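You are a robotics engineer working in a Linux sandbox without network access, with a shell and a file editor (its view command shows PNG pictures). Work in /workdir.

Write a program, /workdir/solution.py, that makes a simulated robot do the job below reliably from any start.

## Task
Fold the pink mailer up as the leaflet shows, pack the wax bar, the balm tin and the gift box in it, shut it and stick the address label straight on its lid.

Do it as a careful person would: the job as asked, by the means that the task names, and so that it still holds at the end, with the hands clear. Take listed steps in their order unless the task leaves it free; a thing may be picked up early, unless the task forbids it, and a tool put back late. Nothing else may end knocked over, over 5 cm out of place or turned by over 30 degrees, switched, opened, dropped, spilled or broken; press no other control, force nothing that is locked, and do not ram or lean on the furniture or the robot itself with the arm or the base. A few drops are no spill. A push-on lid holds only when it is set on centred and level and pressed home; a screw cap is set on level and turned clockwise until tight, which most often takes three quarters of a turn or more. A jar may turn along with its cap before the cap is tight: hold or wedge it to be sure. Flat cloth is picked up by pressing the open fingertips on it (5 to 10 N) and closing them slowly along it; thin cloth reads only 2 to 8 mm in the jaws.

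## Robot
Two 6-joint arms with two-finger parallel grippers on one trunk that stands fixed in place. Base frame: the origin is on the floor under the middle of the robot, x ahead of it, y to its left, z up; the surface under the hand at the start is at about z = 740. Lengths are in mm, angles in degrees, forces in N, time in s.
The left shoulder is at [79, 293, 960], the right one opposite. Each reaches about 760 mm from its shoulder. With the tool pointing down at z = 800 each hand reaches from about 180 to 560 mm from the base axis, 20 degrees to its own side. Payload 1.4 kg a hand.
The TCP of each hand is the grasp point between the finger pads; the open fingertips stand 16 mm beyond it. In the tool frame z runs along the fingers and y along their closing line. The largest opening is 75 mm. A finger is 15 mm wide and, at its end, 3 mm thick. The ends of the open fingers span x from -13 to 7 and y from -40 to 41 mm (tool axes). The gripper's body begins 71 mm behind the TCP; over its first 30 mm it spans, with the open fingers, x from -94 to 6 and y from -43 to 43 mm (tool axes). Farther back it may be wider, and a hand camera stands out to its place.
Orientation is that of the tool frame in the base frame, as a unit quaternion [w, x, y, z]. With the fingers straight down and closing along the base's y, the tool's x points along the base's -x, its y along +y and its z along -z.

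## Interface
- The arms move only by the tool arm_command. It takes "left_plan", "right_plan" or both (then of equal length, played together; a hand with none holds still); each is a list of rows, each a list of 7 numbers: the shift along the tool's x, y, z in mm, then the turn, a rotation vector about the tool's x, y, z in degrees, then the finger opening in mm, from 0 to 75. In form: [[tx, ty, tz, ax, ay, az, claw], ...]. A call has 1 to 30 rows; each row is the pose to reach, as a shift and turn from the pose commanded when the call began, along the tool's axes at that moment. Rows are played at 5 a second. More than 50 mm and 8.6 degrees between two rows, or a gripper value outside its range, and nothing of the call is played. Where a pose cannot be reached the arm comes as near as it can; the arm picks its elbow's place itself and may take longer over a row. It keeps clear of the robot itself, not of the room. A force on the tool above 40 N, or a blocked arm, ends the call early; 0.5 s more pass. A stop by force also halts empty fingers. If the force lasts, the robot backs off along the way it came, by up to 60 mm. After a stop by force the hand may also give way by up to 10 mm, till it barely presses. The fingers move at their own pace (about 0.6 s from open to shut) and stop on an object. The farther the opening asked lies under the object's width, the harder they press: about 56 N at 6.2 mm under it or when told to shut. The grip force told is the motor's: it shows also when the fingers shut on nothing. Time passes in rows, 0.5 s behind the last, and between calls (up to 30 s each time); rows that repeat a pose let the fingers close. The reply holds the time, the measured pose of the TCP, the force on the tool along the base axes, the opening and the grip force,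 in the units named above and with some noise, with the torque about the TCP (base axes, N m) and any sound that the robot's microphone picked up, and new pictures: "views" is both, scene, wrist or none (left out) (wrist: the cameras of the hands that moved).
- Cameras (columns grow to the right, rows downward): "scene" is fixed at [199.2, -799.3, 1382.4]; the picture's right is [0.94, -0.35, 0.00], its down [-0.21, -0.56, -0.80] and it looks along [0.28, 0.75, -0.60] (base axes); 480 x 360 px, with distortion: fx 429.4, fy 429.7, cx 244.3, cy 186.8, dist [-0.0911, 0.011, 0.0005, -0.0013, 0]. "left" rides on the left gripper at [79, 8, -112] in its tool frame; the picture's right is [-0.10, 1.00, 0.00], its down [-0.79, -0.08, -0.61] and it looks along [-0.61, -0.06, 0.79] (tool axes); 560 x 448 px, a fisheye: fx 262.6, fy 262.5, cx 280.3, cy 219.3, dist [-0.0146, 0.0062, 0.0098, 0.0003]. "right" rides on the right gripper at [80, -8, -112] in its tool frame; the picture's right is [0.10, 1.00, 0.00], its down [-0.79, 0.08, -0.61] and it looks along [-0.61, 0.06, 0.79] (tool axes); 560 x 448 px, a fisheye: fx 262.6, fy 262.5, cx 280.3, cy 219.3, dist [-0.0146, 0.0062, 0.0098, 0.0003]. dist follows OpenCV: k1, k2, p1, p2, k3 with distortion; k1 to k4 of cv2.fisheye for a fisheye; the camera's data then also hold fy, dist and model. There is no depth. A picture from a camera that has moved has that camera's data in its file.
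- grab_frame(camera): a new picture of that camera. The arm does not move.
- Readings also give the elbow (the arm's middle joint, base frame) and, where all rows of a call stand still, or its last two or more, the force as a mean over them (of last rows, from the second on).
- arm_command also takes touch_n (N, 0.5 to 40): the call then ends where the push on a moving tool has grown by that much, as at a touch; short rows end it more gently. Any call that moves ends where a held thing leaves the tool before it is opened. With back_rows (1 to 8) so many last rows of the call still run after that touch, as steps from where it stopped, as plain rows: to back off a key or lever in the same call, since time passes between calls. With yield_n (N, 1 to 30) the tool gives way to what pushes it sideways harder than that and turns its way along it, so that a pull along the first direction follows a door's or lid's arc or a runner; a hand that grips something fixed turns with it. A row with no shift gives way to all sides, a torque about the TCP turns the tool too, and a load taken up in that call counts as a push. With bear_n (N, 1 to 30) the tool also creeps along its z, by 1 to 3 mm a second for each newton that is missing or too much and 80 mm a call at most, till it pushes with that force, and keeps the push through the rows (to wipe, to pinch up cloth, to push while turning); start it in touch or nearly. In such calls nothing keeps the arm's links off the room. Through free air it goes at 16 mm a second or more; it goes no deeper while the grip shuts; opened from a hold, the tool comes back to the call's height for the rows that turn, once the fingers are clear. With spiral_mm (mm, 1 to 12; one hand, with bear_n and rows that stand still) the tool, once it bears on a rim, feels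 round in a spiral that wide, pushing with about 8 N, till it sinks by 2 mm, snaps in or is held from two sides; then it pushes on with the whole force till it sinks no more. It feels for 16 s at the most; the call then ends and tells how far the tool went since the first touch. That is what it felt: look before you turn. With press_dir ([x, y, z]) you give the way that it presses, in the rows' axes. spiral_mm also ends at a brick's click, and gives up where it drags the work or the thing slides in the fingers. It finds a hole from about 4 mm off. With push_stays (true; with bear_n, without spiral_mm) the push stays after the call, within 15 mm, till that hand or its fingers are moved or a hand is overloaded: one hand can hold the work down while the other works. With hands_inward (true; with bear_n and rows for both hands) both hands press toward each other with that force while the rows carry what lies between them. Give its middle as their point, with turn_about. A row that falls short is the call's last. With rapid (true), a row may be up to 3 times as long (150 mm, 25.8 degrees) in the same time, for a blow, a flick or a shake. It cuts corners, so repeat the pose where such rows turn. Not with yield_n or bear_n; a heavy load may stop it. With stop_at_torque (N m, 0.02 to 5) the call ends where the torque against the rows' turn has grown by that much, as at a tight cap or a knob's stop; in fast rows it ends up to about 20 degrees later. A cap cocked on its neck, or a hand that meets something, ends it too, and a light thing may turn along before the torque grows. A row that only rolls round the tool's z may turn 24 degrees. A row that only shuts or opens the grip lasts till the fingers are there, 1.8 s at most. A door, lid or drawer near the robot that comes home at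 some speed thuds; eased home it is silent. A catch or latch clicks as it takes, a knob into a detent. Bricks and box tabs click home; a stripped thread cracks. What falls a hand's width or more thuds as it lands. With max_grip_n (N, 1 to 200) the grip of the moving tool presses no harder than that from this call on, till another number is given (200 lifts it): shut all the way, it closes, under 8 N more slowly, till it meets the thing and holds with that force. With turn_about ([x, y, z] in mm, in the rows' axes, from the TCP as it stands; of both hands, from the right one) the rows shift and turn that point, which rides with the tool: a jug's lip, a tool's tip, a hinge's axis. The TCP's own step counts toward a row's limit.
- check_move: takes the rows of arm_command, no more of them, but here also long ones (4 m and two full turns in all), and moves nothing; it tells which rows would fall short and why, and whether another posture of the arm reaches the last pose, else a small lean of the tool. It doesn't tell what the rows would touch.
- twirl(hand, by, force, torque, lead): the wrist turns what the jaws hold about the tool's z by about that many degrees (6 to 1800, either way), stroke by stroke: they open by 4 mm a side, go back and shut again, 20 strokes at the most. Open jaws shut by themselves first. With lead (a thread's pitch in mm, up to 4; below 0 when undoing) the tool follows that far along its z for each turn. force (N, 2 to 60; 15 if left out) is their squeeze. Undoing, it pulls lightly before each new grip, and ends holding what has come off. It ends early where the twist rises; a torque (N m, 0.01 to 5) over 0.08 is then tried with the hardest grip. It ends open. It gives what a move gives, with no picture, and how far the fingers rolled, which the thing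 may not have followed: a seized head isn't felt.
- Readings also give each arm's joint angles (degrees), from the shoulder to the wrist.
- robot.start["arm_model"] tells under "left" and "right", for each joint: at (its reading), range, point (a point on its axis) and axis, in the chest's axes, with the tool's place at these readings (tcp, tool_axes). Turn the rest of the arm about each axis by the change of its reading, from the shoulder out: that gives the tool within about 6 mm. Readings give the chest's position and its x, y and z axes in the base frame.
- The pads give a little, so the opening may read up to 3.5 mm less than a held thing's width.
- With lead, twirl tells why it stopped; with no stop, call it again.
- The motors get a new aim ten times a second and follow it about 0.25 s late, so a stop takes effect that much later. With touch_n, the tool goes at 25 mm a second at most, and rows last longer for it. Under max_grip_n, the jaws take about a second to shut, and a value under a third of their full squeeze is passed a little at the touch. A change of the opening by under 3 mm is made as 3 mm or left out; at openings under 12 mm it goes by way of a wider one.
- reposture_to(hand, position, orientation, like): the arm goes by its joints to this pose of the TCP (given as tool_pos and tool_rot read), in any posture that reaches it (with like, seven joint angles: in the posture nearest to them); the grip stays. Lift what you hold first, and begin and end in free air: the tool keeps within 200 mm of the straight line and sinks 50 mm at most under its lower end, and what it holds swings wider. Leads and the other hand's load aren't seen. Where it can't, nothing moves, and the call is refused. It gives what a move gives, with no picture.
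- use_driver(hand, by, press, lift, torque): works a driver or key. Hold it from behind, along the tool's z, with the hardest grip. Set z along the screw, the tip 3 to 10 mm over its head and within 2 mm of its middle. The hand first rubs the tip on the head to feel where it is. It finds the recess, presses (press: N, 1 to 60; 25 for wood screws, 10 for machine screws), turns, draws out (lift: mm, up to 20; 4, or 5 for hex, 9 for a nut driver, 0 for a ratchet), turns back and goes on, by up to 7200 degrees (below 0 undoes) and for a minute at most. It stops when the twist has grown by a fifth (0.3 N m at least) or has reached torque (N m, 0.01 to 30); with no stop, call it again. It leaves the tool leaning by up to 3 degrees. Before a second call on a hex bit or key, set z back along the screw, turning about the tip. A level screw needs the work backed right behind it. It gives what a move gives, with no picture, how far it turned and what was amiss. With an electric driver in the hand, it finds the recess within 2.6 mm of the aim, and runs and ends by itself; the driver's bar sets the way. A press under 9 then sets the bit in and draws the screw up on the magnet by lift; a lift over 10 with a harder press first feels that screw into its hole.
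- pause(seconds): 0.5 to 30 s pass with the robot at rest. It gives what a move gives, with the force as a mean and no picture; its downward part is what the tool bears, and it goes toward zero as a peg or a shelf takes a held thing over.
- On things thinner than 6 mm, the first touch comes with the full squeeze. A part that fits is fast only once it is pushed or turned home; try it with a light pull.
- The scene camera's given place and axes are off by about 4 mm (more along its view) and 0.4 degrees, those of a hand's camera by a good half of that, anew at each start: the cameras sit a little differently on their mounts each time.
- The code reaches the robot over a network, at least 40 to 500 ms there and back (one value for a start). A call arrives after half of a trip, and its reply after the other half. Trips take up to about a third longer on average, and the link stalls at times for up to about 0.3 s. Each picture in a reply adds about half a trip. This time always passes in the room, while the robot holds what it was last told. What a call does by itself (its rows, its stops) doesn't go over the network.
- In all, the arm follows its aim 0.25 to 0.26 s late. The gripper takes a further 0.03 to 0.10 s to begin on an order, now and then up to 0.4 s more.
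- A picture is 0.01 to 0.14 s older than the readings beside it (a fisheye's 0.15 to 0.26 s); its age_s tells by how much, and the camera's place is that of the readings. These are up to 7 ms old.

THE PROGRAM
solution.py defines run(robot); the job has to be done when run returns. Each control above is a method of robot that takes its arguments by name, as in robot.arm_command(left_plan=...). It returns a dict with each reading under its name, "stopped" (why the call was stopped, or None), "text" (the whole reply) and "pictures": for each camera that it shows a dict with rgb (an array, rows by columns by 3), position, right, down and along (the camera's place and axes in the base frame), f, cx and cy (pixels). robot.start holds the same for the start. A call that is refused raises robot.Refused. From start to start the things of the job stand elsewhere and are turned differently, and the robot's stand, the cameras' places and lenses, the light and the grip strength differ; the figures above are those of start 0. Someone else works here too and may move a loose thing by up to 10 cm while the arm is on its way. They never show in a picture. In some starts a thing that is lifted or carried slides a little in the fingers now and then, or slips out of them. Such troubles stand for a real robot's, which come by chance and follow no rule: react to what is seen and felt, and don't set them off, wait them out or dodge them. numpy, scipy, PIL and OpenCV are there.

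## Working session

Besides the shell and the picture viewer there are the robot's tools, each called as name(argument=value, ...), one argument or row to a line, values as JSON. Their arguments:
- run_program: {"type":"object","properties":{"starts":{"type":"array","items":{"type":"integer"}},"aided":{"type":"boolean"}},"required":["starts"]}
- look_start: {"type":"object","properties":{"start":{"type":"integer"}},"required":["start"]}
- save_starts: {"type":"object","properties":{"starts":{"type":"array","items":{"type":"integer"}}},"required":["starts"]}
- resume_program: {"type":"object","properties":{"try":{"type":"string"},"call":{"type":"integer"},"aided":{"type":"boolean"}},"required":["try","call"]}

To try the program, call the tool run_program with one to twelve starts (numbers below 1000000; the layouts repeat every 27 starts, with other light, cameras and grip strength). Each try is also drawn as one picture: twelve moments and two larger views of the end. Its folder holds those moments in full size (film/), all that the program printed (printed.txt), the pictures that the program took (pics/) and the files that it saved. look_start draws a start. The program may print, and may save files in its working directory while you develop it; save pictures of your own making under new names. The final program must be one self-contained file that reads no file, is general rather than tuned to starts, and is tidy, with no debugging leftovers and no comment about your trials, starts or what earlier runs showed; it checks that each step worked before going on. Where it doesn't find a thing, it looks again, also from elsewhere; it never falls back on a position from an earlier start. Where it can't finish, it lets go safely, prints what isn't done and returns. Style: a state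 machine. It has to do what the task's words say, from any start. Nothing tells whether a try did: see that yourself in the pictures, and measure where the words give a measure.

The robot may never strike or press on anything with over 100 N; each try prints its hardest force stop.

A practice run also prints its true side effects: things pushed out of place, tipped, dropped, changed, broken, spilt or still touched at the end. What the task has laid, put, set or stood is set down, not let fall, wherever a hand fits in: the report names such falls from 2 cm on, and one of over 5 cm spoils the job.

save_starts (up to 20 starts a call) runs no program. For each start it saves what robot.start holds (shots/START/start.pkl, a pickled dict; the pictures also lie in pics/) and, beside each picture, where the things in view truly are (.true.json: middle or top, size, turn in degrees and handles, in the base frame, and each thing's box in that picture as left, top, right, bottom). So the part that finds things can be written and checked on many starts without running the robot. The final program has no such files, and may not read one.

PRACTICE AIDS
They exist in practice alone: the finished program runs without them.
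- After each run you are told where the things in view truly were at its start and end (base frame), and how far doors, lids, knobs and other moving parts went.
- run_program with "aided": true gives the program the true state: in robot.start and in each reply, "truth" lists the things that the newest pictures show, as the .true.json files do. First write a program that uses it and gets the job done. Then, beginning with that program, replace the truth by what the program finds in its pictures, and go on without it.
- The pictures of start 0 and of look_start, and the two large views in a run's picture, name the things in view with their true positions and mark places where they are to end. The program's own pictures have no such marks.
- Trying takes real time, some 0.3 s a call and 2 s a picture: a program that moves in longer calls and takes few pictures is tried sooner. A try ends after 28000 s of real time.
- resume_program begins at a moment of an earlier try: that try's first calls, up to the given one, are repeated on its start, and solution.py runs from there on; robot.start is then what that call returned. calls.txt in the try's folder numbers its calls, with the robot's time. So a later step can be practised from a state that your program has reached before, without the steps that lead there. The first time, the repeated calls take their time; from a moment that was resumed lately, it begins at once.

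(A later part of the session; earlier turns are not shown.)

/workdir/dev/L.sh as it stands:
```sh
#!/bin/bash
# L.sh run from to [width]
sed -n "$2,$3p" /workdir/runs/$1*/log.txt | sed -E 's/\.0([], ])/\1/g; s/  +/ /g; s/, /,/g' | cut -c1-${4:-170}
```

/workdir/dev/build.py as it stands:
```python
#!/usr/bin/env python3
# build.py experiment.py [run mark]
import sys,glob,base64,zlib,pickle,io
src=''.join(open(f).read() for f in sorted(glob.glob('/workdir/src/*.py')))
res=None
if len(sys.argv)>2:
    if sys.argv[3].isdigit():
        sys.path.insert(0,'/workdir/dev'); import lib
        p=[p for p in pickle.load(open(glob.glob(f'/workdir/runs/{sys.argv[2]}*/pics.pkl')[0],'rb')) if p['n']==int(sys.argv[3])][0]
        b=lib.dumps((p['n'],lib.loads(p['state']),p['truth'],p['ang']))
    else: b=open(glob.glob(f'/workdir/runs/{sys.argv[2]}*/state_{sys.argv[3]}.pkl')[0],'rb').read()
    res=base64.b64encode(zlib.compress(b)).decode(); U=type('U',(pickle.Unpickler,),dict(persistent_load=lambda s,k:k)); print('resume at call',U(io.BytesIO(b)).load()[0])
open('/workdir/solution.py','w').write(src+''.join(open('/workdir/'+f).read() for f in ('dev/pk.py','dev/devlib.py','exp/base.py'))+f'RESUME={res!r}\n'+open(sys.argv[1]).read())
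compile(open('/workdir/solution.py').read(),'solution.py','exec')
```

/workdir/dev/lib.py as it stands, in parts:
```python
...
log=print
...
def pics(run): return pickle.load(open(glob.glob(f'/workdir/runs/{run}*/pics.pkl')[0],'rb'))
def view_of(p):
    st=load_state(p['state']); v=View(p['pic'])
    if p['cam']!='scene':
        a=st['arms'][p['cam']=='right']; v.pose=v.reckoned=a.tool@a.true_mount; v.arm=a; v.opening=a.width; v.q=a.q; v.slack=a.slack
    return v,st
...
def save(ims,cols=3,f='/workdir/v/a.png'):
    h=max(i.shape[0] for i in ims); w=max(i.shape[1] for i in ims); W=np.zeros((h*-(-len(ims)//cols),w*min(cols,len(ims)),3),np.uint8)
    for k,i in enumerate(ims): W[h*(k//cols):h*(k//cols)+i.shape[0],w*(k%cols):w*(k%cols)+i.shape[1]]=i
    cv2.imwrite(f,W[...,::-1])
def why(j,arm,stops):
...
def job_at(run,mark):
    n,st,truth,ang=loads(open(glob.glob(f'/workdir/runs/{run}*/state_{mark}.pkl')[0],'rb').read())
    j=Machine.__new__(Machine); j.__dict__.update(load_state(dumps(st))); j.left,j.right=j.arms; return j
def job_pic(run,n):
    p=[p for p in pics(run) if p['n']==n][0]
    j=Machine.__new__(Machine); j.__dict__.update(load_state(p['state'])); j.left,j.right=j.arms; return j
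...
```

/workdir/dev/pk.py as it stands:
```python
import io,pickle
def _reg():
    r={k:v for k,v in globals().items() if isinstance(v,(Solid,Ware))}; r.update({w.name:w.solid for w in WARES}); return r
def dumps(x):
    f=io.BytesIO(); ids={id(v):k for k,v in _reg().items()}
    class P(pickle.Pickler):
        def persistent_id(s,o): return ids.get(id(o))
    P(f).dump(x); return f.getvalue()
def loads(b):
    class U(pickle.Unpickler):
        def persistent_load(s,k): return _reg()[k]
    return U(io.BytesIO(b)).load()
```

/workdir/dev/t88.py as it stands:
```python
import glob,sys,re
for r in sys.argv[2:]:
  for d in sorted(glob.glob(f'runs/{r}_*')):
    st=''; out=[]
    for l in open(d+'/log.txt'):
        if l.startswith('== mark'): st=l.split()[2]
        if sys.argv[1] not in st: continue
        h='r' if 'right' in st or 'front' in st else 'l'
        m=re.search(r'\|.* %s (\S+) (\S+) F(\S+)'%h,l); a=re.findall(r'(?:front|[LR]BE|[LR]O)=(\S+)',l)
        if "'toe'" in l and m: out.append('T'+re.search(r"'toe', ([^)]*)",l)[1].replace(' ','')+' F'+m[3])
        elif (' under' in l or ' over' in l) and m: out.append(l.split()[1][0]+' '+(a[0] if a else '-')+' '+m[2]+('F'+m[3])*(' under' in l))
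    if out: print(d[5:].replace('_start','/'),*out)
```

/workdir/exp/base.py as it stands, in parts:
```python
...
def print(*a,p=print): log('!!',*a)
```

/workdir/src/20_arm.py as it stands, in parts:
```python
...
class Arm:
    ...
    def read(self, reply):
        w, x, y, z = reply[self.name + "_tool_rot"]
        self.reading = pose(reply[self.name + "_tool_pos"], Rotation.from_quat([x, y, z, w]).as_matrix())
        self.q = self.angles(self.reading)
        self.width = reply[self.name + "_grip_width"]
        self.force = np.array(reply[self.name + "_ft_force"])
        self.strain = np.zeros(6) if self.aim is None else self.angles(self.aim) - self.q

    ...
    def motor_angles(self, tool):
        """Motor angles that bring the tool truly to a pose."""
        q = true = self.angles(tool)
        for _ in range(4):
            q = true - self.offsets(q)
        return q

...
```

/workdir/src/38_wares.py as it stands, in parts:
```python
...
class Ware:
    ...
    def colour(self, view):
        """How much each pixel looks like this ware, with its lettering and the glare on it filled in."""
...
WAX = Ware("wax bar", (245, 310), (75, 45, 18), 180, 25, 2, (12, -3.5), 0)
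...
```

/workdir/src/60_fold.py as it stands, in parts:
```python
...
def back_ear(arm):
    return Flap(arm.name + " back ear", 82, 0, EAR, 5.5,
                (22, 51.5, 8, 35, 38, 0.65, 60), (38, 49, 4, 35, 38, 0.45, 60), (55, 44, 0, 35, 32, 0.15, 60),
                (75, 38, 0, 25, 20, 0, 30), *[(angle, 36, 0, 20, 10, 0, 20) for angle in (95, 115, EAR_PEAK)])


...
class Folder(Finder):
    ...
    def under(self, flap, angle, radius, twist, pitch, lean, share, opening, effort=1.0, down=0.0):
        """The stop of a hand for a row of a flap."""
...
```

```bash
cd /workdir && dev/L.sh 130_start133 12 27 230; echo; dev/L.sh 130_start30 19 26 230; echo; dev/L.sh 130_start21 38 58 260; echo; dev/L.sh 130_start206 122 134 200; sed -n 1,62p src/70_pack.py
```

```text
== mark raising_the_front_wall 54 t 108.6
[59] seen (416,-1,-7) [-0.8 2.3 -0.3] sh0.98 
 ! 64 right hand out of reach,approached as far as the arm can: row 3 (row 3: the arm would meet the other arm; short by 7 mm and 1 degrees)
[69] ('toe',0.2,9.5,0.0) [416,-2,741] -6 0 | l (48,-2,2) (-4,-4,-6) F(6,0,26) w60 r (-102,-50,3) (-10,-2,0) F(0,1,4) w61
 ! 70 right hand out of reach,approached as far as the arm can: row 1 (row 1: the arm would meet the other arm; short by 5 mm and 1 degrees)
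[72] under | r (-97,-48,19) (-3,-9,-3) F(-11,-3,6) w61
[73] over | l (49,0,7) (-3,-3,-1) F(0,-3,18) w60 r (-32,-35,79) (29,7,24) F(-1,0,1) w30
[74] ('front',90,1.0) | r (-12,-39,66) (35,3,17) F(-2,-1,1) w19
[75] ('front',110,np.float64(1.0)) | r (-2,-45,55) (28,-2,9) F(-2,-1,0) w19
[76] ('front',127,np.float64(1.0)) | r (2,-50,40) (19,-8,-1) F(-1,-1,0) w19
[77] ('front',146,np.float64(1.0)) | r (1,-55,20) (7,-12,-9) F(-2,-1,1) w19
[77] peak |
[83] seen (416,-1,-6) [-0.2 2.3 0. ] sh0.98 

!! Trouble while raising the front wall: the front stands at 0 degrees.
[85] seen (416,-1,-6) [-0.1 2.1 -0.1] sh0.99 

== mark raising_the_front_wall 67 t 136.3
[73] seen (413,-69,-8) [-1.7 1.5 0.1] sh1.00 
 ! 78 right hand out of reach,approached as far as the arm can: row 6 (row 6: the arm would meet the other arm; short by 38 mm and 7 degrees)

!! Trouble while raising the front wall: the arm was stopped: out of reach.
[91] seen (404,-90,-6) [-0.1 0.9 -0.2] sh1.00 
== mark raising_the_front_wall+ 91 t 176.0
== mark placing_the_blank+ 93 t 184.1

[121] over RBE=143 | r (79,-52,29) (3,4,0) F(-2,-1,2) w21
[126] seen (412,-118,5) [ 0. 0.2 -0.2] sh1.00 LFE=-10/-16 RBE=73/73
== mark folding_the_left_ears 126 t 267.7
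[131] seen (412,-119,5) [-0.4 0.3 -0. ] sh0.99 LFE=-16/-16
 place [ 390. -106. 0. 7. 18.]
 pin (35,90,35) []
[136] seen (411,-120,5) [-0.7 -1. -0.1] sh0.99 
 fold_front_ear (30,40) [(10,'knuckles','o knuckles',8),(11,'camera','platform',0)]
[138] swept [412,-121,741] 5 0 front=68.1 LFE=148 RBE=73 | l (-38,50,39) (-5,-4,-1) F(-1,3,0) w24 r (48,-33,6) (-4,1,-1) F(-2,-2,29) w60
[144] seen (412,-119,5) [-0.1 0.2 -0.1] sh0.99 LFE=90/86
[149] ('toe',0.2,-33.5,14.8) front=70.2 LBE=11 | l (74,80,20) (3,-32,17) F(1,-1,-1) w60
[151] under | l (91,66,57) (10,-49,35) F(-2,2,-2) w60
[152] over | l (87,48,53) (10,-7,26) F(0,0,0) w22
 ! 153 stopped in row 3 (left hand): the arm was blocked; the commanded pose is now the measured one

!! Trouble while folding the left ears: the arm was stopped: stopped in row 3 (left hand): the arm was blocked; the commanded pose is now the measured one.
 ! 160 stopped in row 22 (left hand): the arm was blocked; the commanded pose is now the measured one

!! Trouble while folding the left ears: the arm was stopped: stopped in row 22 (left hand): the arm was blocked; the commanded pose is now the measured one.
[169] seen (411,-119,5) [-1.1 0.3 -0.3] sh0.99 LBE=11/11
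== mark folding_the_left_ears+ 169 t 374.3

[335] pinched [380,-9,741] -1 0 front=86.6 back=86.6 RT=70 RI=110 | r (34,-87,22) (0,2,2) F(1,-1,31) w9
 ! 336 heard: click,click
[337] 4 front=88.9 back=88.3 RT=90 RI=89 | r (36,-82,24) (2,7,4) F(0,0,14) w16
 place [420. 30. 0. 18. 18.]
[341] carried [416,29,742] 1 0 front=89.4 back=88.9 | l (27,91,38) (-4,1,0) F(-1,1,4) w9 r (27,-86,38) (-4,0,1) F(-1,1,6) w9
== mark packing0 347 t 816.6
 at wax (123,341,4) 0.86 0.69 [ 9.4 -3.8 -0.1 0.6] 0
 pick (21,0) []

!! Trouble while packing: the wax bar has gone.
[365] seen (417,32,1) [-0.3 -0. -0.2] sh0.98 front=90/89 RFE=90/90 RBE=90 RO=90/90 RT=90/89 RI=90/90
== mark packing0+ 365 t 854.6
[367] seen (417,32,1) [-0.3 0.1 -0.2] sh0.99 


# ---------------------------------------------------------------- packing

class Packer(Folder):

    def lean_lid(self, arm, peak=-55):
        """Bend the upright lid back, out of the wrist's way."""
        def stop(angle, effort):
            attitude = hand_pose((0, 0, 0), -arm.side * 25, 55)
            point, _, onward = self.on_panel("lid", angle, 85, arm.side * 45)
            return Stop(pose(point + (CARD + 4) * onward, self.box[:3, :3]) @ attitude, 0, -effort * onward, {"lid": angle})

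        self.reach(arm, stop(18, 0).tool, 0)
        self.move(arm, stop(2, 0), *[stop(angle, 3) for angle in steps(0, peak, 12)], stride=10)
        self.note('bent')
        self.call("pause", seconds=3)
        self.move(arm, *[stop(angle, 0) for angle in steps(peak, 0, 15)], stride=12)
        self.angles["lid"] = -springs_back_to(-peak)
        self.note('leaning')

    def pick(self, arm, ware):
        def way(spare, angle):
            tool = self.wares[ware] @ turn(Z, angle) @ ware.hold
            return [Stop(shift(z=rise) @ tool, ware.size[1] + spare) for rise in (90, 35, 0)]

        self.things.pop("tray", None)
        del self.things[ware.name]
        yaw, handy = heading(self.wares[ware]), heading(self.box) + ware.yaw if self.in_mailer(ware) else -arm.side * 20
        angles = sorted(range(0, 360, ware.symmetry), key=lambda angle: abs(wrap(yaw + angle - handy)))
        angles = angles[:1] if self.in_mailer(ware) else angles
        spare, angle = self.roomiest(arm, way, (21, 10), angles, least=2 - 2 * self.attempt)
        above, hover, grasp = way(spare, angle)
        self.reach(arm, above.tool, above.opening)
        self.move(arm, hover)
        if not self.locate([self.sight(arm)], ware) and not self.in_mailer(ware):
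            raise Trouble(f"the {ware.name} has gone")
        angle += ware.symmetry * round(wrap(yaw - heading(self.wares[ware])) / ware.symmetry)
        if np.abs(difference(grasp.tool, way(spare, angle)[2].tool)).max() > 20:
            raise Trouble(f"the {ware.name} has been moved")
        self.move(arm, *way(spare, angle)[1:], stride=8)
        self.grip(arm, 0, max_grip_n=20)
        self.note('gripped')
        if abs(arm.width - ware.size[1] + 1) > 4:
            raise Trouble(f"the fingers missed the {ware.name}")
        self.things.pop(ware.name, None)
        arm.held = {ware.name: (ware.solid, inverse(ware.hold))}
        self.move(arm, shift(z=90) @ arm.goal, stride=12)

    def check_load(self, arm, ware):
        """Make sure that the ware is still between the fingers, and see how far it has slid."""
        if arm.width < ware.size[1] - 10:
            raise Slipped(f"the {ware.name} has slipped out")
        held = arm.held[ware.name][1]
        at, share = fit_outline([self.sight(arm)], ware.colour, ware.coloured, arm.tool @ held, (5, 1, 2, 0, 4, 0))
        self.located(ware, at, difference(arm.tool @ held, at), share)
        if share > 0.3:
            x, _, z = difference(arm.tool @ held, at)[:3]
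            arm.held[ware.name] = ware.solid, held @ shift(x * ramp(abs(x), 3, 7), 0, z - np.clip(z / 2, -2, 2))

    def over_place(self, ware, held, rise=0.0, aside=0.0):
        """The pose of a hand that holds a ware over its place, or so much nearer to the wall beside it."""
```

```bash
cd /workdir && cat > /tmp/t.py <<'EOF'
exec(open('/workdir/dev/lib.py').read())
from PIL import Image
P=pics('130_start206'); print([(p['n'],p['cam']) for p in P if 345<p['n']<362])
L=[p for p in P if 345<p['n']<362 and p['cam']=='left']
im=np.hstack([L[0]['pic']['rgb'],L[1]['pic']['rgb']])
Image.fromarray(im).resize((900,360)).save('v/a.png')
EOF
python3 /tmp/t.py; grep -h "would meet" runs/12[015]_*/log.txt | cut -c1-150 | head -8; sed -n 1,100p src/38_wares.py
```

```text
[(349, 'left'), (352, 'left')]
  ! 446 left hand out of reach, approached as far as the arm can: row 5 (row 5: the arm would meet the other arm; short by 6.0 mm and 0.0 degrees)
  ! 451 left hand out of reach, approached as far as the arm can: row 1 (row 1: the arm would meet the other arm; short by 26.0 mm and 2.0 degrees)
  ! 140 left hand out of reach, approached as far as the arm can: row 1 (row 1: the arm would meet the robot's body; short by 3.0 mm and 1.0 degrees)
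  ! 145 left hand out of reach, approached as far as the arm can: row 1 (row 1: the arm would meet the robot's body; short by 22.0 mm and 5.0 degrees)
  ! 151 left hand out of reach, approached as far as the arm can: row 1 (row 1: the arm would meet the robot's body; short by 20.0 mm and 4.0 degrees)
  ! 155 left hand out of reach, approached as far as the arm can: row 4 (row 4: the arm would meet the robot's body; short by 9.0 mm and 0.0 degrees)


# ---------------------------------------------------------------- the wares and the label
# A ware's frame lies under its middle. That of the label lies at its middle,
# with x running from its free end into the feeder.

TRAY_Z, FEEDER_Z = TABLE_Z + 4, TABLE_Z + 75
LABEL_HALF = np.array([45.0, 30.0, 0.0])
LABEL_CORNERS = LABEL_HALF * [(1, 1, 0), (1, -1, 0), (-1, -1, 0), (-1, 1, 0)]
LABEL = block((-45, 45), (-30, 30), (-4, 1))
FEEDER = block((-21, 97), (-60, 60), (-75, -1))
STAND = Solid([(x, y, z) for x, z in ((0, 0), (110, 260), (180, 0)) for y in (-300, 300)], 100.0)
TRAY = block((-140, 140), (-65, 65), (0, 9))
CONTENTS = block((-40, 44), (-80, 80), (CARD, 22))


class Ware:
    """A thing to pack. The fingers close along its y; place and yaw are given in the mailer's frame."""

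    def __init__(self, name, hues, size, symmetry, pitch, short, place, yaw):
        self.name, self.hues, self.size, self.symmetry = name, hues, np.array(size, float), symmetry
        self.hold, self.place, self.yaw = hand_pose((-short, 0, 4 + 7 * sin(pitch)), 0, pitch), place, yaw
        self.solid = block(*np.outer(size[:2], (-0.5, 0.5)), (0, size[2]))
        self.round = symmetry < 90
        face = np.array([(22.5 * cos(a), 22.5 * sin(a), size[2]) for a in range(0, 360, 15)])
        rounding = np.sign(self.solid.corners - self.solid.middle) * (1.5, 1.5, 1)
        self.coloured = face if self.round else self.solid.corners - rounding

    def colour(self, view):
        """How much each pixel looks like this ware, with its lettering and the glare on it filled in."""
        hue, saturation, value = np.moveaxis(cv2.cvtColor(cv2.GaussianBlur(view.rgb, (0, 0), 0.7), cv2.COLOR_RGB2HSV), -1, 0)
        low, high = self.hues
        like = ramp(np.minimum(hue - low, high - hue), -4, 4) * ramp(saturation * value / (value + 20), 0.1, 0.23)
        glare = ramp(value, 185, 215) * ramp(-saturation, -0.23, -0.13)
        count, spots = cv2.connectedComponents(cv2.morphologyEx(np.uint8(glare > 0.5), cv2.MORPH_OPEN, disc(9)))
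        for spot in (np.uint8(spots == i) for i in range(1, count)):
            inner, outer = cv2.dilate(spot, disc(5)), cv2.dilate(spot, disc(11))
            if like[outer > inner].mean() > 0.2:
                like = np.minimum(like + glare * outer, 1)
        return filled(like, 19)


WAX = Ware("wax bar", (245, 310), (75, 45, 18), 180, 25, 2, (12, -3.5), 0)
TIN = Ware("balm tin", (100, 160), (52, 52, 19), 10, 10, 2, (3, 45.5), -90)
GIFT = Ware("gift box", (156, 210), (52, 52, 18), 90, 23, 9, (3, -54), -90)
WARES = [WAX, TIN, GIFT]


def disc(size):
    return cv2.getStructuringElement(cv2.MORPH_ELLIPSE, (size, size))


def filled(image, size):
    return cv2.morphologyEx(image.astype(np.float32), cv2.MORPH_CLOSE, disc(size))


def paper(view):
    """How much each pixel looks like white paper, with the print filled in."""
    low, high = view.rgb.min(-1), view.rgb.max(-1)
    return filled(ramp(low, 90, 170) * ramp(low / (high + 1), 0.66, 0.86), 7)


def find_ware(sights, ware):
    """Rough pose of a ware, and how well it matches."""
    def top(size):
        return [ware.coloured * size]

    return find_flat([(sight.view, ware.colour(sight.view) * (sight.free > 1e3)) for sight in sights],
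                     [(top(1.6), -0.3), (top(1.25), 0), (top(1), 1)], TRAY_Z + ware.size[2], range(0, ware.symmetry, 10))


def find_feeder(sights):
    """Rough pose of the white label on the dark feeder, and how well it matches."""
    def votes(view):
        dark = (view.light < 125) & (view.rgb[..., 2] > 0.85 * view.rgb[..., 0])
        return np.where(paper(view) > 0.5, 1, -1.0 * dark)

    top = FEEDER.corners[ConvexHull(FEEDER.corners[:, :2]).vertices]
    return find_flat([(sight.view, votes(sight.view) * (sight.free > 1e3)) for sight in sights],
                     [([top], -0.5), ([LABEL_CORNERS], 1)], FEEDER_Z, range(-90, 91, 5))


def find_stand(sights, box):
    """The foot of the leaflet's stand, where the tan table behind the blank gives way to paper, and how clear it is."""
    xs, ys = np.arange(220, 480, 2.0), np.arange(-220, 221, 8.0)
    frames = [on_table(*box[:2, 3], yaw) for yaw in range(-30, 31, 2)]
    points = np.vstack([apply(frame, np.array([(x, y, 0) for y in ys for x in xs])) for frame in frames])
    rises = []
    for sight in sights:
        view, pixels = sight.view, sight.view.project(points)
        red, _, blue = np.moveaxis(np.log(view.rgb + 10), -1, 0)
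        hidden = ((sight.depths(stacked(box, {}), unit(apply(inverse(view.pose), points))).min(0) < 1e4)
                  | (sample(sight.free, pixels, 0) < 1e3) | (sample(view.light, pixels, 0) < 50))
        white = cv2.blur(np.where(hidden, -1e3, sample(2 * blue - red, pixels, 0)).reshape(-1, len(xs)), (5, 1))
        white[white < 0] = np.nan
        rises.append(np.tanh(np.maximum(white[:, 7:] - white[:, :-7], -0.1) / 0.6).reshape(len(frames), len(ys), -1))
    scores = np.nansum(rises, (0, 2)) / (np.isfinite(rises).sum((0, 2)) + 10)
    i, j = np.unravel_index(scores.argmax(), scores.shape)
    return frames[i] @ shift(xs[j + 3]), scores[i, j]
```

View /workdir/v/a.png

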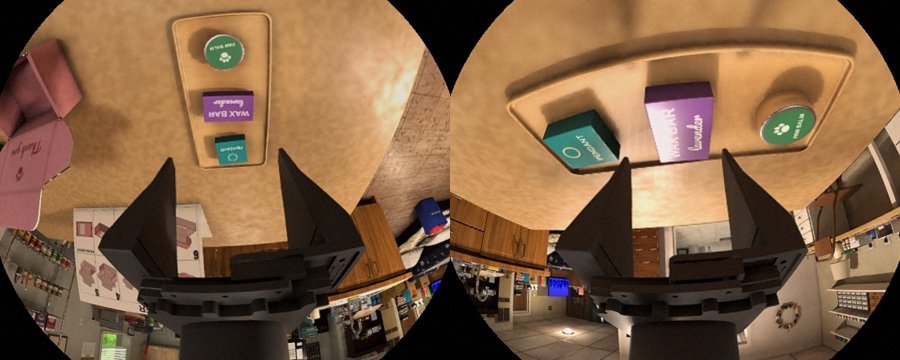

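```bash
cd /workdir && cat > /tmp/t.py <<'EOF'
exec(open('/workdir/dev/lib.py').read())
from PIL import Image
P=pics('130_start206')
L=[p for p in P if 345<p['n']<362 and p['cam']=='left']
ims=[]
for p,(x,y) in zip(L,((215,80),(215,85))):
    j=job_pic(p); v=view_of(p) if 1 else 0
    f=WAX.colour(v); c=v.rgb[y:y+130,x:x+140]; ims+= [c,np.repeat(f[y:y+130,x:x+140,None]*255,3,2)]
print(v.rgb[150,245:330:8].astype(int).tolist(), v.rgb[108:130:4,280].astype(int).tolist())
Image.fromarray(np.uint8(np.hstack(ims))).resize((1000,232)).save('v/a.png')
EOF
python3 /tmp/t.py; grep -n "^def " dev/lib.py; grep -ln "find_ware" dev/t*.py | tail -4
```

```text
7:def load_state(b):
11:def pics(run): return pickle.load(open(glob.glob(f'/workdir/runs/{run}*/pics.pkl')[0],'rb'))
12:def view_of(p):
17:def draw_solids(im,v,solids,col,s=1):
22:def bright(v,s=1,g=.6): return cv2.resize((255*(v.rgb/255)**g).astype(np.uint8),None,fx=s,fy=s,interpolation=cv2.INTER_CUBIC)
23:def save(ims,cols=3,f='/workdir/v/a.png'):
27:def why(j,arm,stops):
39:def job_at(run,mark):
42:def job_pic(run,n):
45:def show_moves(j):
dev/t23.py
dev/t71.py
dev/tw.pyTraceback (most recent call last):
  File "/tmp/t.py", line 7, in <module>
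    j=job_pic(p); v=view_of(p) if 1 else 0
TypeError: job_pic() missing 1 required positional argument: 'n'
```

View /workdir/v/a.png

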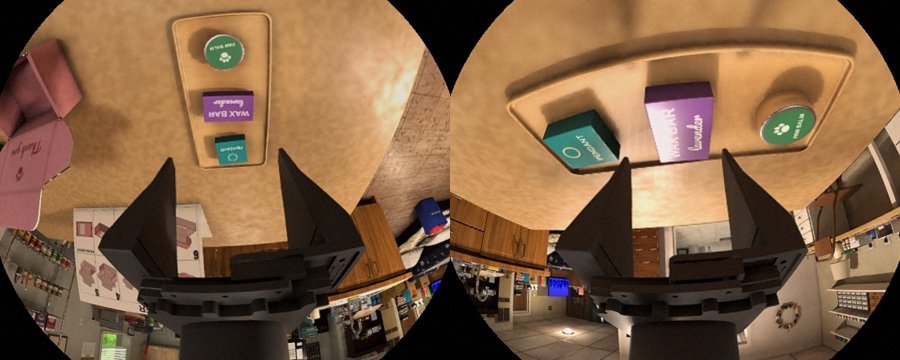

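```bash
cd /workdir && sed -i 's/j=job_pic(p); //' /tmp/t.py; python3 /tmp/t.py; sed -n 39,44p dev/lib.py; cat dev/t71.py
```

```text
def job_at(run,mark):
    n,st,truth,ang=loads(open(glob.glob(f'/workdir/runs/{run}*/state_{mark}.pkl')[0],'rb').read())
    j=Machine.__new__(Machine); j.__dict__.update(load_state(dumps(st))); j.left,j.right=j.arms; return j
def job_pic(run,n):
    p=[p for p in pics(run) if p['n']==n][0]
    j=Machine.__new__(Machine); j.__dict__.update(load_state(p['state'])); j.left,j.right=j.arms; return j
exec(open('dev/lib.py').read())
import time
new=Ware.colour
def old(self, view):
    hue, saturation, value = np.moveaxis(cv2.cvtColor(cv2.GaussianBlur(view.rgb, (0, 0), 0.7), cv2.COLOR_RGB2HSV), -1, 0)
    low, high = self.hues
    return filled(ramp(np.minimum(hue - low, high - hue), -4, 4) * ramp(saturation * value / (value + 20), .1,.23), 19)
N=0; ims=[]
for run in sys.argv[1:]:
  for p in pics(run):
    if p['cam']!='left' or not p['state']: continue
    v,st=view_of(p)
    if 'gauge' not in st: continue
    for w in WARES:
        t=p['truth'].get(w.name)
        if not t or t['foot_top_z'][0]>746: continue
        T=st['gauge']@on_table(*t['centre'][:2],t['yaw'],t['foot_top_z'][0])
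        c=apply(inverse(v.pose),T[:3,3])
        if np.linalg.norm(c)>380 or c[2]<0.75*np.linalg.norm(c): continue
        N+=1
        t0=time.time(); a=new(w,v); dt=time.time()-t0; b=old(w,v)
        if np.abs(a-b).sum()<30: continue
        out=[]
        for f in (b,a):
            Ware.colour=lambda s,v,f=f:f
            s=Sight(v,[]); at,m=find_ware([s],w)
            at,sh=fit_outline([s],w.colour,w.coloured,at@shift(z=-w.size[2]),(20,20,.5,0,0,0 if w.round else 15))
            out+=[f'{m:.2f} {sh:.2f}',(at-T)[:2,3]]
        print(run,p['n'],w.name[:4],*out,round(dt,2))
print(N)Traceback (most recent call last):
  File "/tmp/t.py", line 8, in <module>
    f=WAX.colour(v); c=v.rgb[y:y+130,x:x+140]; ims+= [c,np.repeat(f[y:y+130,x:x+140,None]*255,3,2)]
  File "<string>", line 936, in colour
AttributeError: 'tuple' object has no attribute 'rgb'
```

View /workdir/v/a.png

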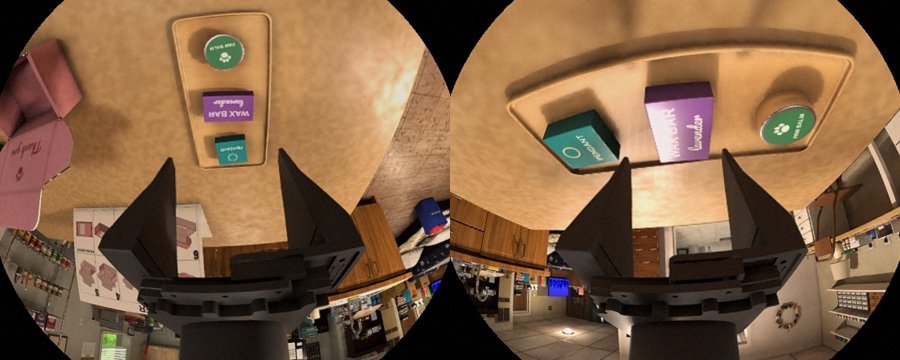

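```bash
cd /workdir && sed -i 's/v=view_of(p) if 1 else 0/v=view_of(p)[0]/' /tmp/t.py; python3 /tmp/t.py
```

```text
[[201, 157, 125], [240, 232, 234], [237, 232, 232], [243, 231, 235], [233, 207, 217], [197, 145, 180], [176, 120, 165], [169, 109, 161], [170, 130, 147], [152, 90, 148], [128, 72, 98]] [[53, 28, 40], [61, 31, 45], [66, 33, 49], [71, 37, 52], [124, 77, 112], [187, 132, 173]]
```

```bash
cd /workdir && dev/L.sh 130_start21 59 64 200; python3 dev/t88.py left_ears 130 125 | cut -c1-120;  grep -h "blocked" runs/1[12]*/log.txt | grep -v Trouble | cut -c1-80 | head; sed -n '148,161p' runs/130_start21/calls.txt | cut -c1-150
```

```text
 place [ 390. -106. 0. 6. 18.]
[174] ('toe',0.3,-45,27.7) LFE=86 LBE=82 | l (77,69,34) (6,-43,31) F(1,1,0) w59
[176] under LBE=105 | l (87,65,60) (6,-49,38) F(-3,2,-1) w59
[177] over LBE=56 | l (90,51,59) (13,-4,31) F(0,-1,0) w21
 ! 178 stopped in row 3 (left hand): the arm was blocked; the commanded pose is now the measured one

130/103 T1.4,-0.1,2.0 F(0,5,0) u 47 (-2,-27,19)F(1,1,-2) o 142 (3,-7,2)
130/201 T0.7,0.1,1.1 F(1,4,-1) u 37 (-3,-20,11)F(2,1,-2) o 146 (3,-6,-2)
130/206 T0.5,0.8,0.7 F(1,6,-1) u 32 (-5,-18,7)F(1,2,-1) o 145 (3,-5,0)
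130/21 T0.2,-33.5,14.8 F(1,-1,-1) u - (10,-49,35)F(-2,2,-2) o - (10,-7,26) T0.3,-45.0,27.7 F(1,1,0) u 105 (6,-49,38)F(-3
130/213 T1.5,0.1,1.8 F(1,5,0) u 10 (-4,0,-1)F(0,7,0) o 143 (3,-4,1)
130/222 T-0.5,0.5,0.7 F(2,4,0) u 36 (-6,-20,10)F(1,3,-1) o 143 (3,-7,1)
130/231 T1.0,0.0,1.0 F(-1,6,-1) u 36 (-6,-22,8)F(1,1,-2) o 144 (1,-4,0)
130/24 T0.3,-0.5,0.7 F(1,6,0) u 10 (-2,-1,-1)F(0,6,0) o 144 (0,-4,0)
130/30 T1.3,0.6,5.3 F(-2,6,-2) u 39 (-4,-22,12)F(2,1,-1) o 141 (1,-4,0)
125/116 T1.6,1.3,0.2 F(1,5,0) u 36 (-4,-20,8)F(1,1,-1) o 143 (2,-4,0)
125/133 T-0.2,-0.2,3.1 F(-2,6,-1) u 9 (-3,0,1)F(1,6,1) o 142 (2,-5,1)
125/138 T1.3,1.1,3.9 F(1,5,0) u 39 (-4,-22,10)F(1,0,-2) o 143 (1,-4,-1)
125/150 T1.7,-0.2,1.4 F(0,5,0) u 36 (-6,-21,8)F(2,1,-2) o 144 (2,-5,-1)
125/154 T3.0,0.7,4.7 F(3,6,0) u 38 (-5,-21,8)F(2,0,-2) o 140 (0,-4,0)
125/20 T0.3,0.7,0.8 F(1,5,-2) u 30 (-7,-16,5)F(1,2,-2) o 143 (3,-3,0)
125/23 T0.9,-0.0,-0.0 F(1,7,0) u 36 (-5,-21,9)F(2,1,-1) o 142 (2,-4,0)
125/26 T0.9,0.9,1.3 F(2,5,-2) u 40 (-3,-22,13)F(2,1,-2) o 144 (1,-4,0)
  ! 156 stopped (left hand): the arm was blocked (arm near the robot's body); th
  ! 63 stopped in row 3 (left hand): the arm was blocked (hand on something outs
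148 325.2 s arm_command
149 329.1 s arm_command
150 335.7 s arm_command
151 338.3 s arm_command
152 344.2 s arm_command
153 345.9 s arm_command
154 346.9 s reposture_to
155 347.9 s reposture_to
156 349.3 s arm_command
157 350.5 s arm_command
158 352.9 s arm_command
159 354.6 s arm_command
160 360.3 s arm_command
161 361.4 s reposture_to
```

```bash
cd /workdir && sed -n 118,138p src/20_arm.py; cat > /tmp/t.py <<'EOF'
exec(open('/workdir/dev/lib.py').read())
np.set_printoptions(precision=2,suppress=True,linewidth=200)
for r,m in (('130_start21','raising_the_front_wall'),('130_start21','folding_the_right_ears'),('130_start21','folding_the_left_ears'),('130_start21','folding_the_left_ears+'),('130_start24','folding_the_left_ears')):
    j=job_at(r,m); a=j.left; print(r,m[-12:],a.drag,a.sag,a.strain)
j=job_pic('130_start21',144); a=j.left; print(a.drag,a.sag)
f=back_ear(a)
for row in (f.landing,f.lifting[2],f.rows[2],f.rows[-1]):
    s=j.under(f,*row); q=a.motor_angles(s.tool); print(q.round(),why(j,a,[s]))
print(a.limits.T)
EOF
python3 /tmp/t.py
```

```text
    def load(self, q):
        """Rough torque of the arm's own weight on the four middle joints (N m)."""
        upper, fore, hand = np.moveaxis(np.cumsum(q[..., 1:4], -1), -1, 0)
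        swing = q[..., 4] - 90
        wrist = sin(hand) * (0.96 + 0.43 * cos(swing))
        elbow = wrist + 4.85 * sin(fore - self.crook)
        return np.stack([elbow + 8.25 * sin(upper), elbow, wrist, 0.43 * cos(hand) * sin(swing)], -1)

    def friction(self, q):
        """How far (degrees) each joint usually lags behind its aim."""
        lag = np.zeros(q.shape) + [0.4, 0.1, 0.1, 0.55, 0.75, 0.6]
        lag[..., 1:5] += [0.135, 0.17, 0.3, 0.3] * np.abs(self.load(q))
        return lag

    def learn_friction(self, moved):
        """After a gentle stop in free air: fit each joint's lag as sense * drag + sag."""
        self.lags.append((self.sense * moved, 1.0 * moved, self.strain / self.friction(self.q)))
        for joint, rows in enumerate(np.transpose(self.lags, (2, 0, 1))):
            rows = np.vstack([rows, (1, 0, 1), (0, 1.5, 0)])
            self.drag[joint], self.sag[joint] = np.linalg.lstsq(rows[:, :2], rows[:, 2], rcond=None)[0]

130_start21 e_front_wall [0.94 1.07 0.98 1.13 0.98 1.23] [ 0.08 -0.13 -0.17 -0.02 -0.07  0.02] [ 0.47 -1.01  0.71 -0.82 -0.72 -0.33]
130_start21 e_right_ears [0.98 1.08 0.99 1.13 0.98 1.22] [ 0.07 -0.14 -0.18 -0.03 -0.07  0.03] [-0.5  -1.09  0.82 -0.86  0.46  0.74]
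130_start21 he_left_ears [1.   1.07 1.01 1.13 0.96 1.22] [ 0.09 -0.15 -0.19 -0.03 -0.05  0.03] [ 0.35  8.51  4.39  7.64 13.72 -1.07]
130_start21 e_left_ears+ [0.96 1.13 0.98 1.02 1.02 1.14] [ 0.01 -0.17 -0.17 -0.04 -0.11  0.01] [ 0.36 -1.29  0.94 -0.95  0.24  0.46]
130_start24 he_left_ears [1.14 1.01 0.83 1.02 0.88 1.13] [ 0.07 -0.16 -0.17 -0.11 -0.03  0.07] [ 0.29  8.25  4.39  7.47 13.36 -1.22]Traceback (most recent call last):
  File "/tmp/t.py", line 5, in <module>
    j=job_pic('130_start21',144); a=j.left; print(a.drag,a.sag)
  File "<string>", line 43, in job_pic
IndexError: list index out of range
```

```bash
cd /workdir && cat > /tmp/t.py <<'EOF'
exec(open('/workdir/dev/lib.py').read())
np.set_printoptions(precision=2,suppress=True,linewidth=200)
ns=[p['n'] for p in pics('130_start21/') if p['n']>138]; print(ns)
j=job_pic('130_start21/',ns[0]); a=j.left
f=back_ear(a)
for row in (f.landing,f.lifting[2],f.rows[2],f.rows[-1]):
    s=j.under(f,*row); q=a.motor_angles(s.tool); print(q.round(),why(j,a,[s]))
print(j.right.q.round(), j.right.holding)
EOF
sed -i "s#'130_start21/'#'130_start21'#g" /tmp/t.py; sed -i "s#runs/{run}\*/pics.pkl')\[0\]#runs/{run}*/pics.pkl'),key=len)#; s#open(glob.glob(f'/workdir/runs/{run}\*/pics#open(min(glob.glob(f'/workdir/runs/{run}*/pics#; s#open(glob.glob(f'/workdir/runs/{run}\*/state_{mark}.pkl')\[0\]#open(min(glob.glob(f'/workdir/runs/{run}*/state_{mark}.pkl'),key=len)#" dev/lib.py; python3 /tmp/t.py; cat > dev/L.sh <<'EOF'
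#!/bin/bash
d=/workdir/runs/$1; [ -d $d ] || d=$(ls -d /workdir/runs/$1* | head -1)
sed -n "$2,$3p" $d/log.txt | sed -E 's/\.0([], ])/\1/g; s/  +/ /g; s/, /,/g' | cut -c1-${4:-170}
EOF
grep -n "glob" dev/build.py; ls runs/130_start21/film
```

```text
[143, 144, 168, 169]
[31. 76. 33. 66. 83. 32.] [(8, 'joint', 6, 0)]
[ 33.  40. 118. -28.  94.  59.] [(10, 'camera', 'left front ear', 0)]
[ 35.  38. 111. -17.  91.  53.] []
[40. 58. 64. 35. 96. 49.] [(9, 'plate', 'o knuckles', 0)]
[ 12.  49.  90.  42.  56. -87.] floor
3:import sys,glob,base64,zlib,pickle,io
4:src=''.join(open(f).read() for f in sorted(glob.glob('/workdir/src/*.py')))
9:        p=[p for p in pickle.load(open(glob.glob(f'/workdir/runs/{sys.argv[2]}*/pics.pkl')[0],'rb')) if p['n']==int(sys.argv[3])][0]
11:    else: b=open(glob.glob(f'/workdir/runs/{sys.argv[2]}*/state_{sys.argv[3]}.pkl')[0],'rb').read()
00_0s.png
01_19s.png
02_47s.png
03_67s.png
04_94s.png
05_115s.png
06_152s.png
07_184s.png
08_239s.png
09_284s.png
10_360s.png
11_422s.png
```

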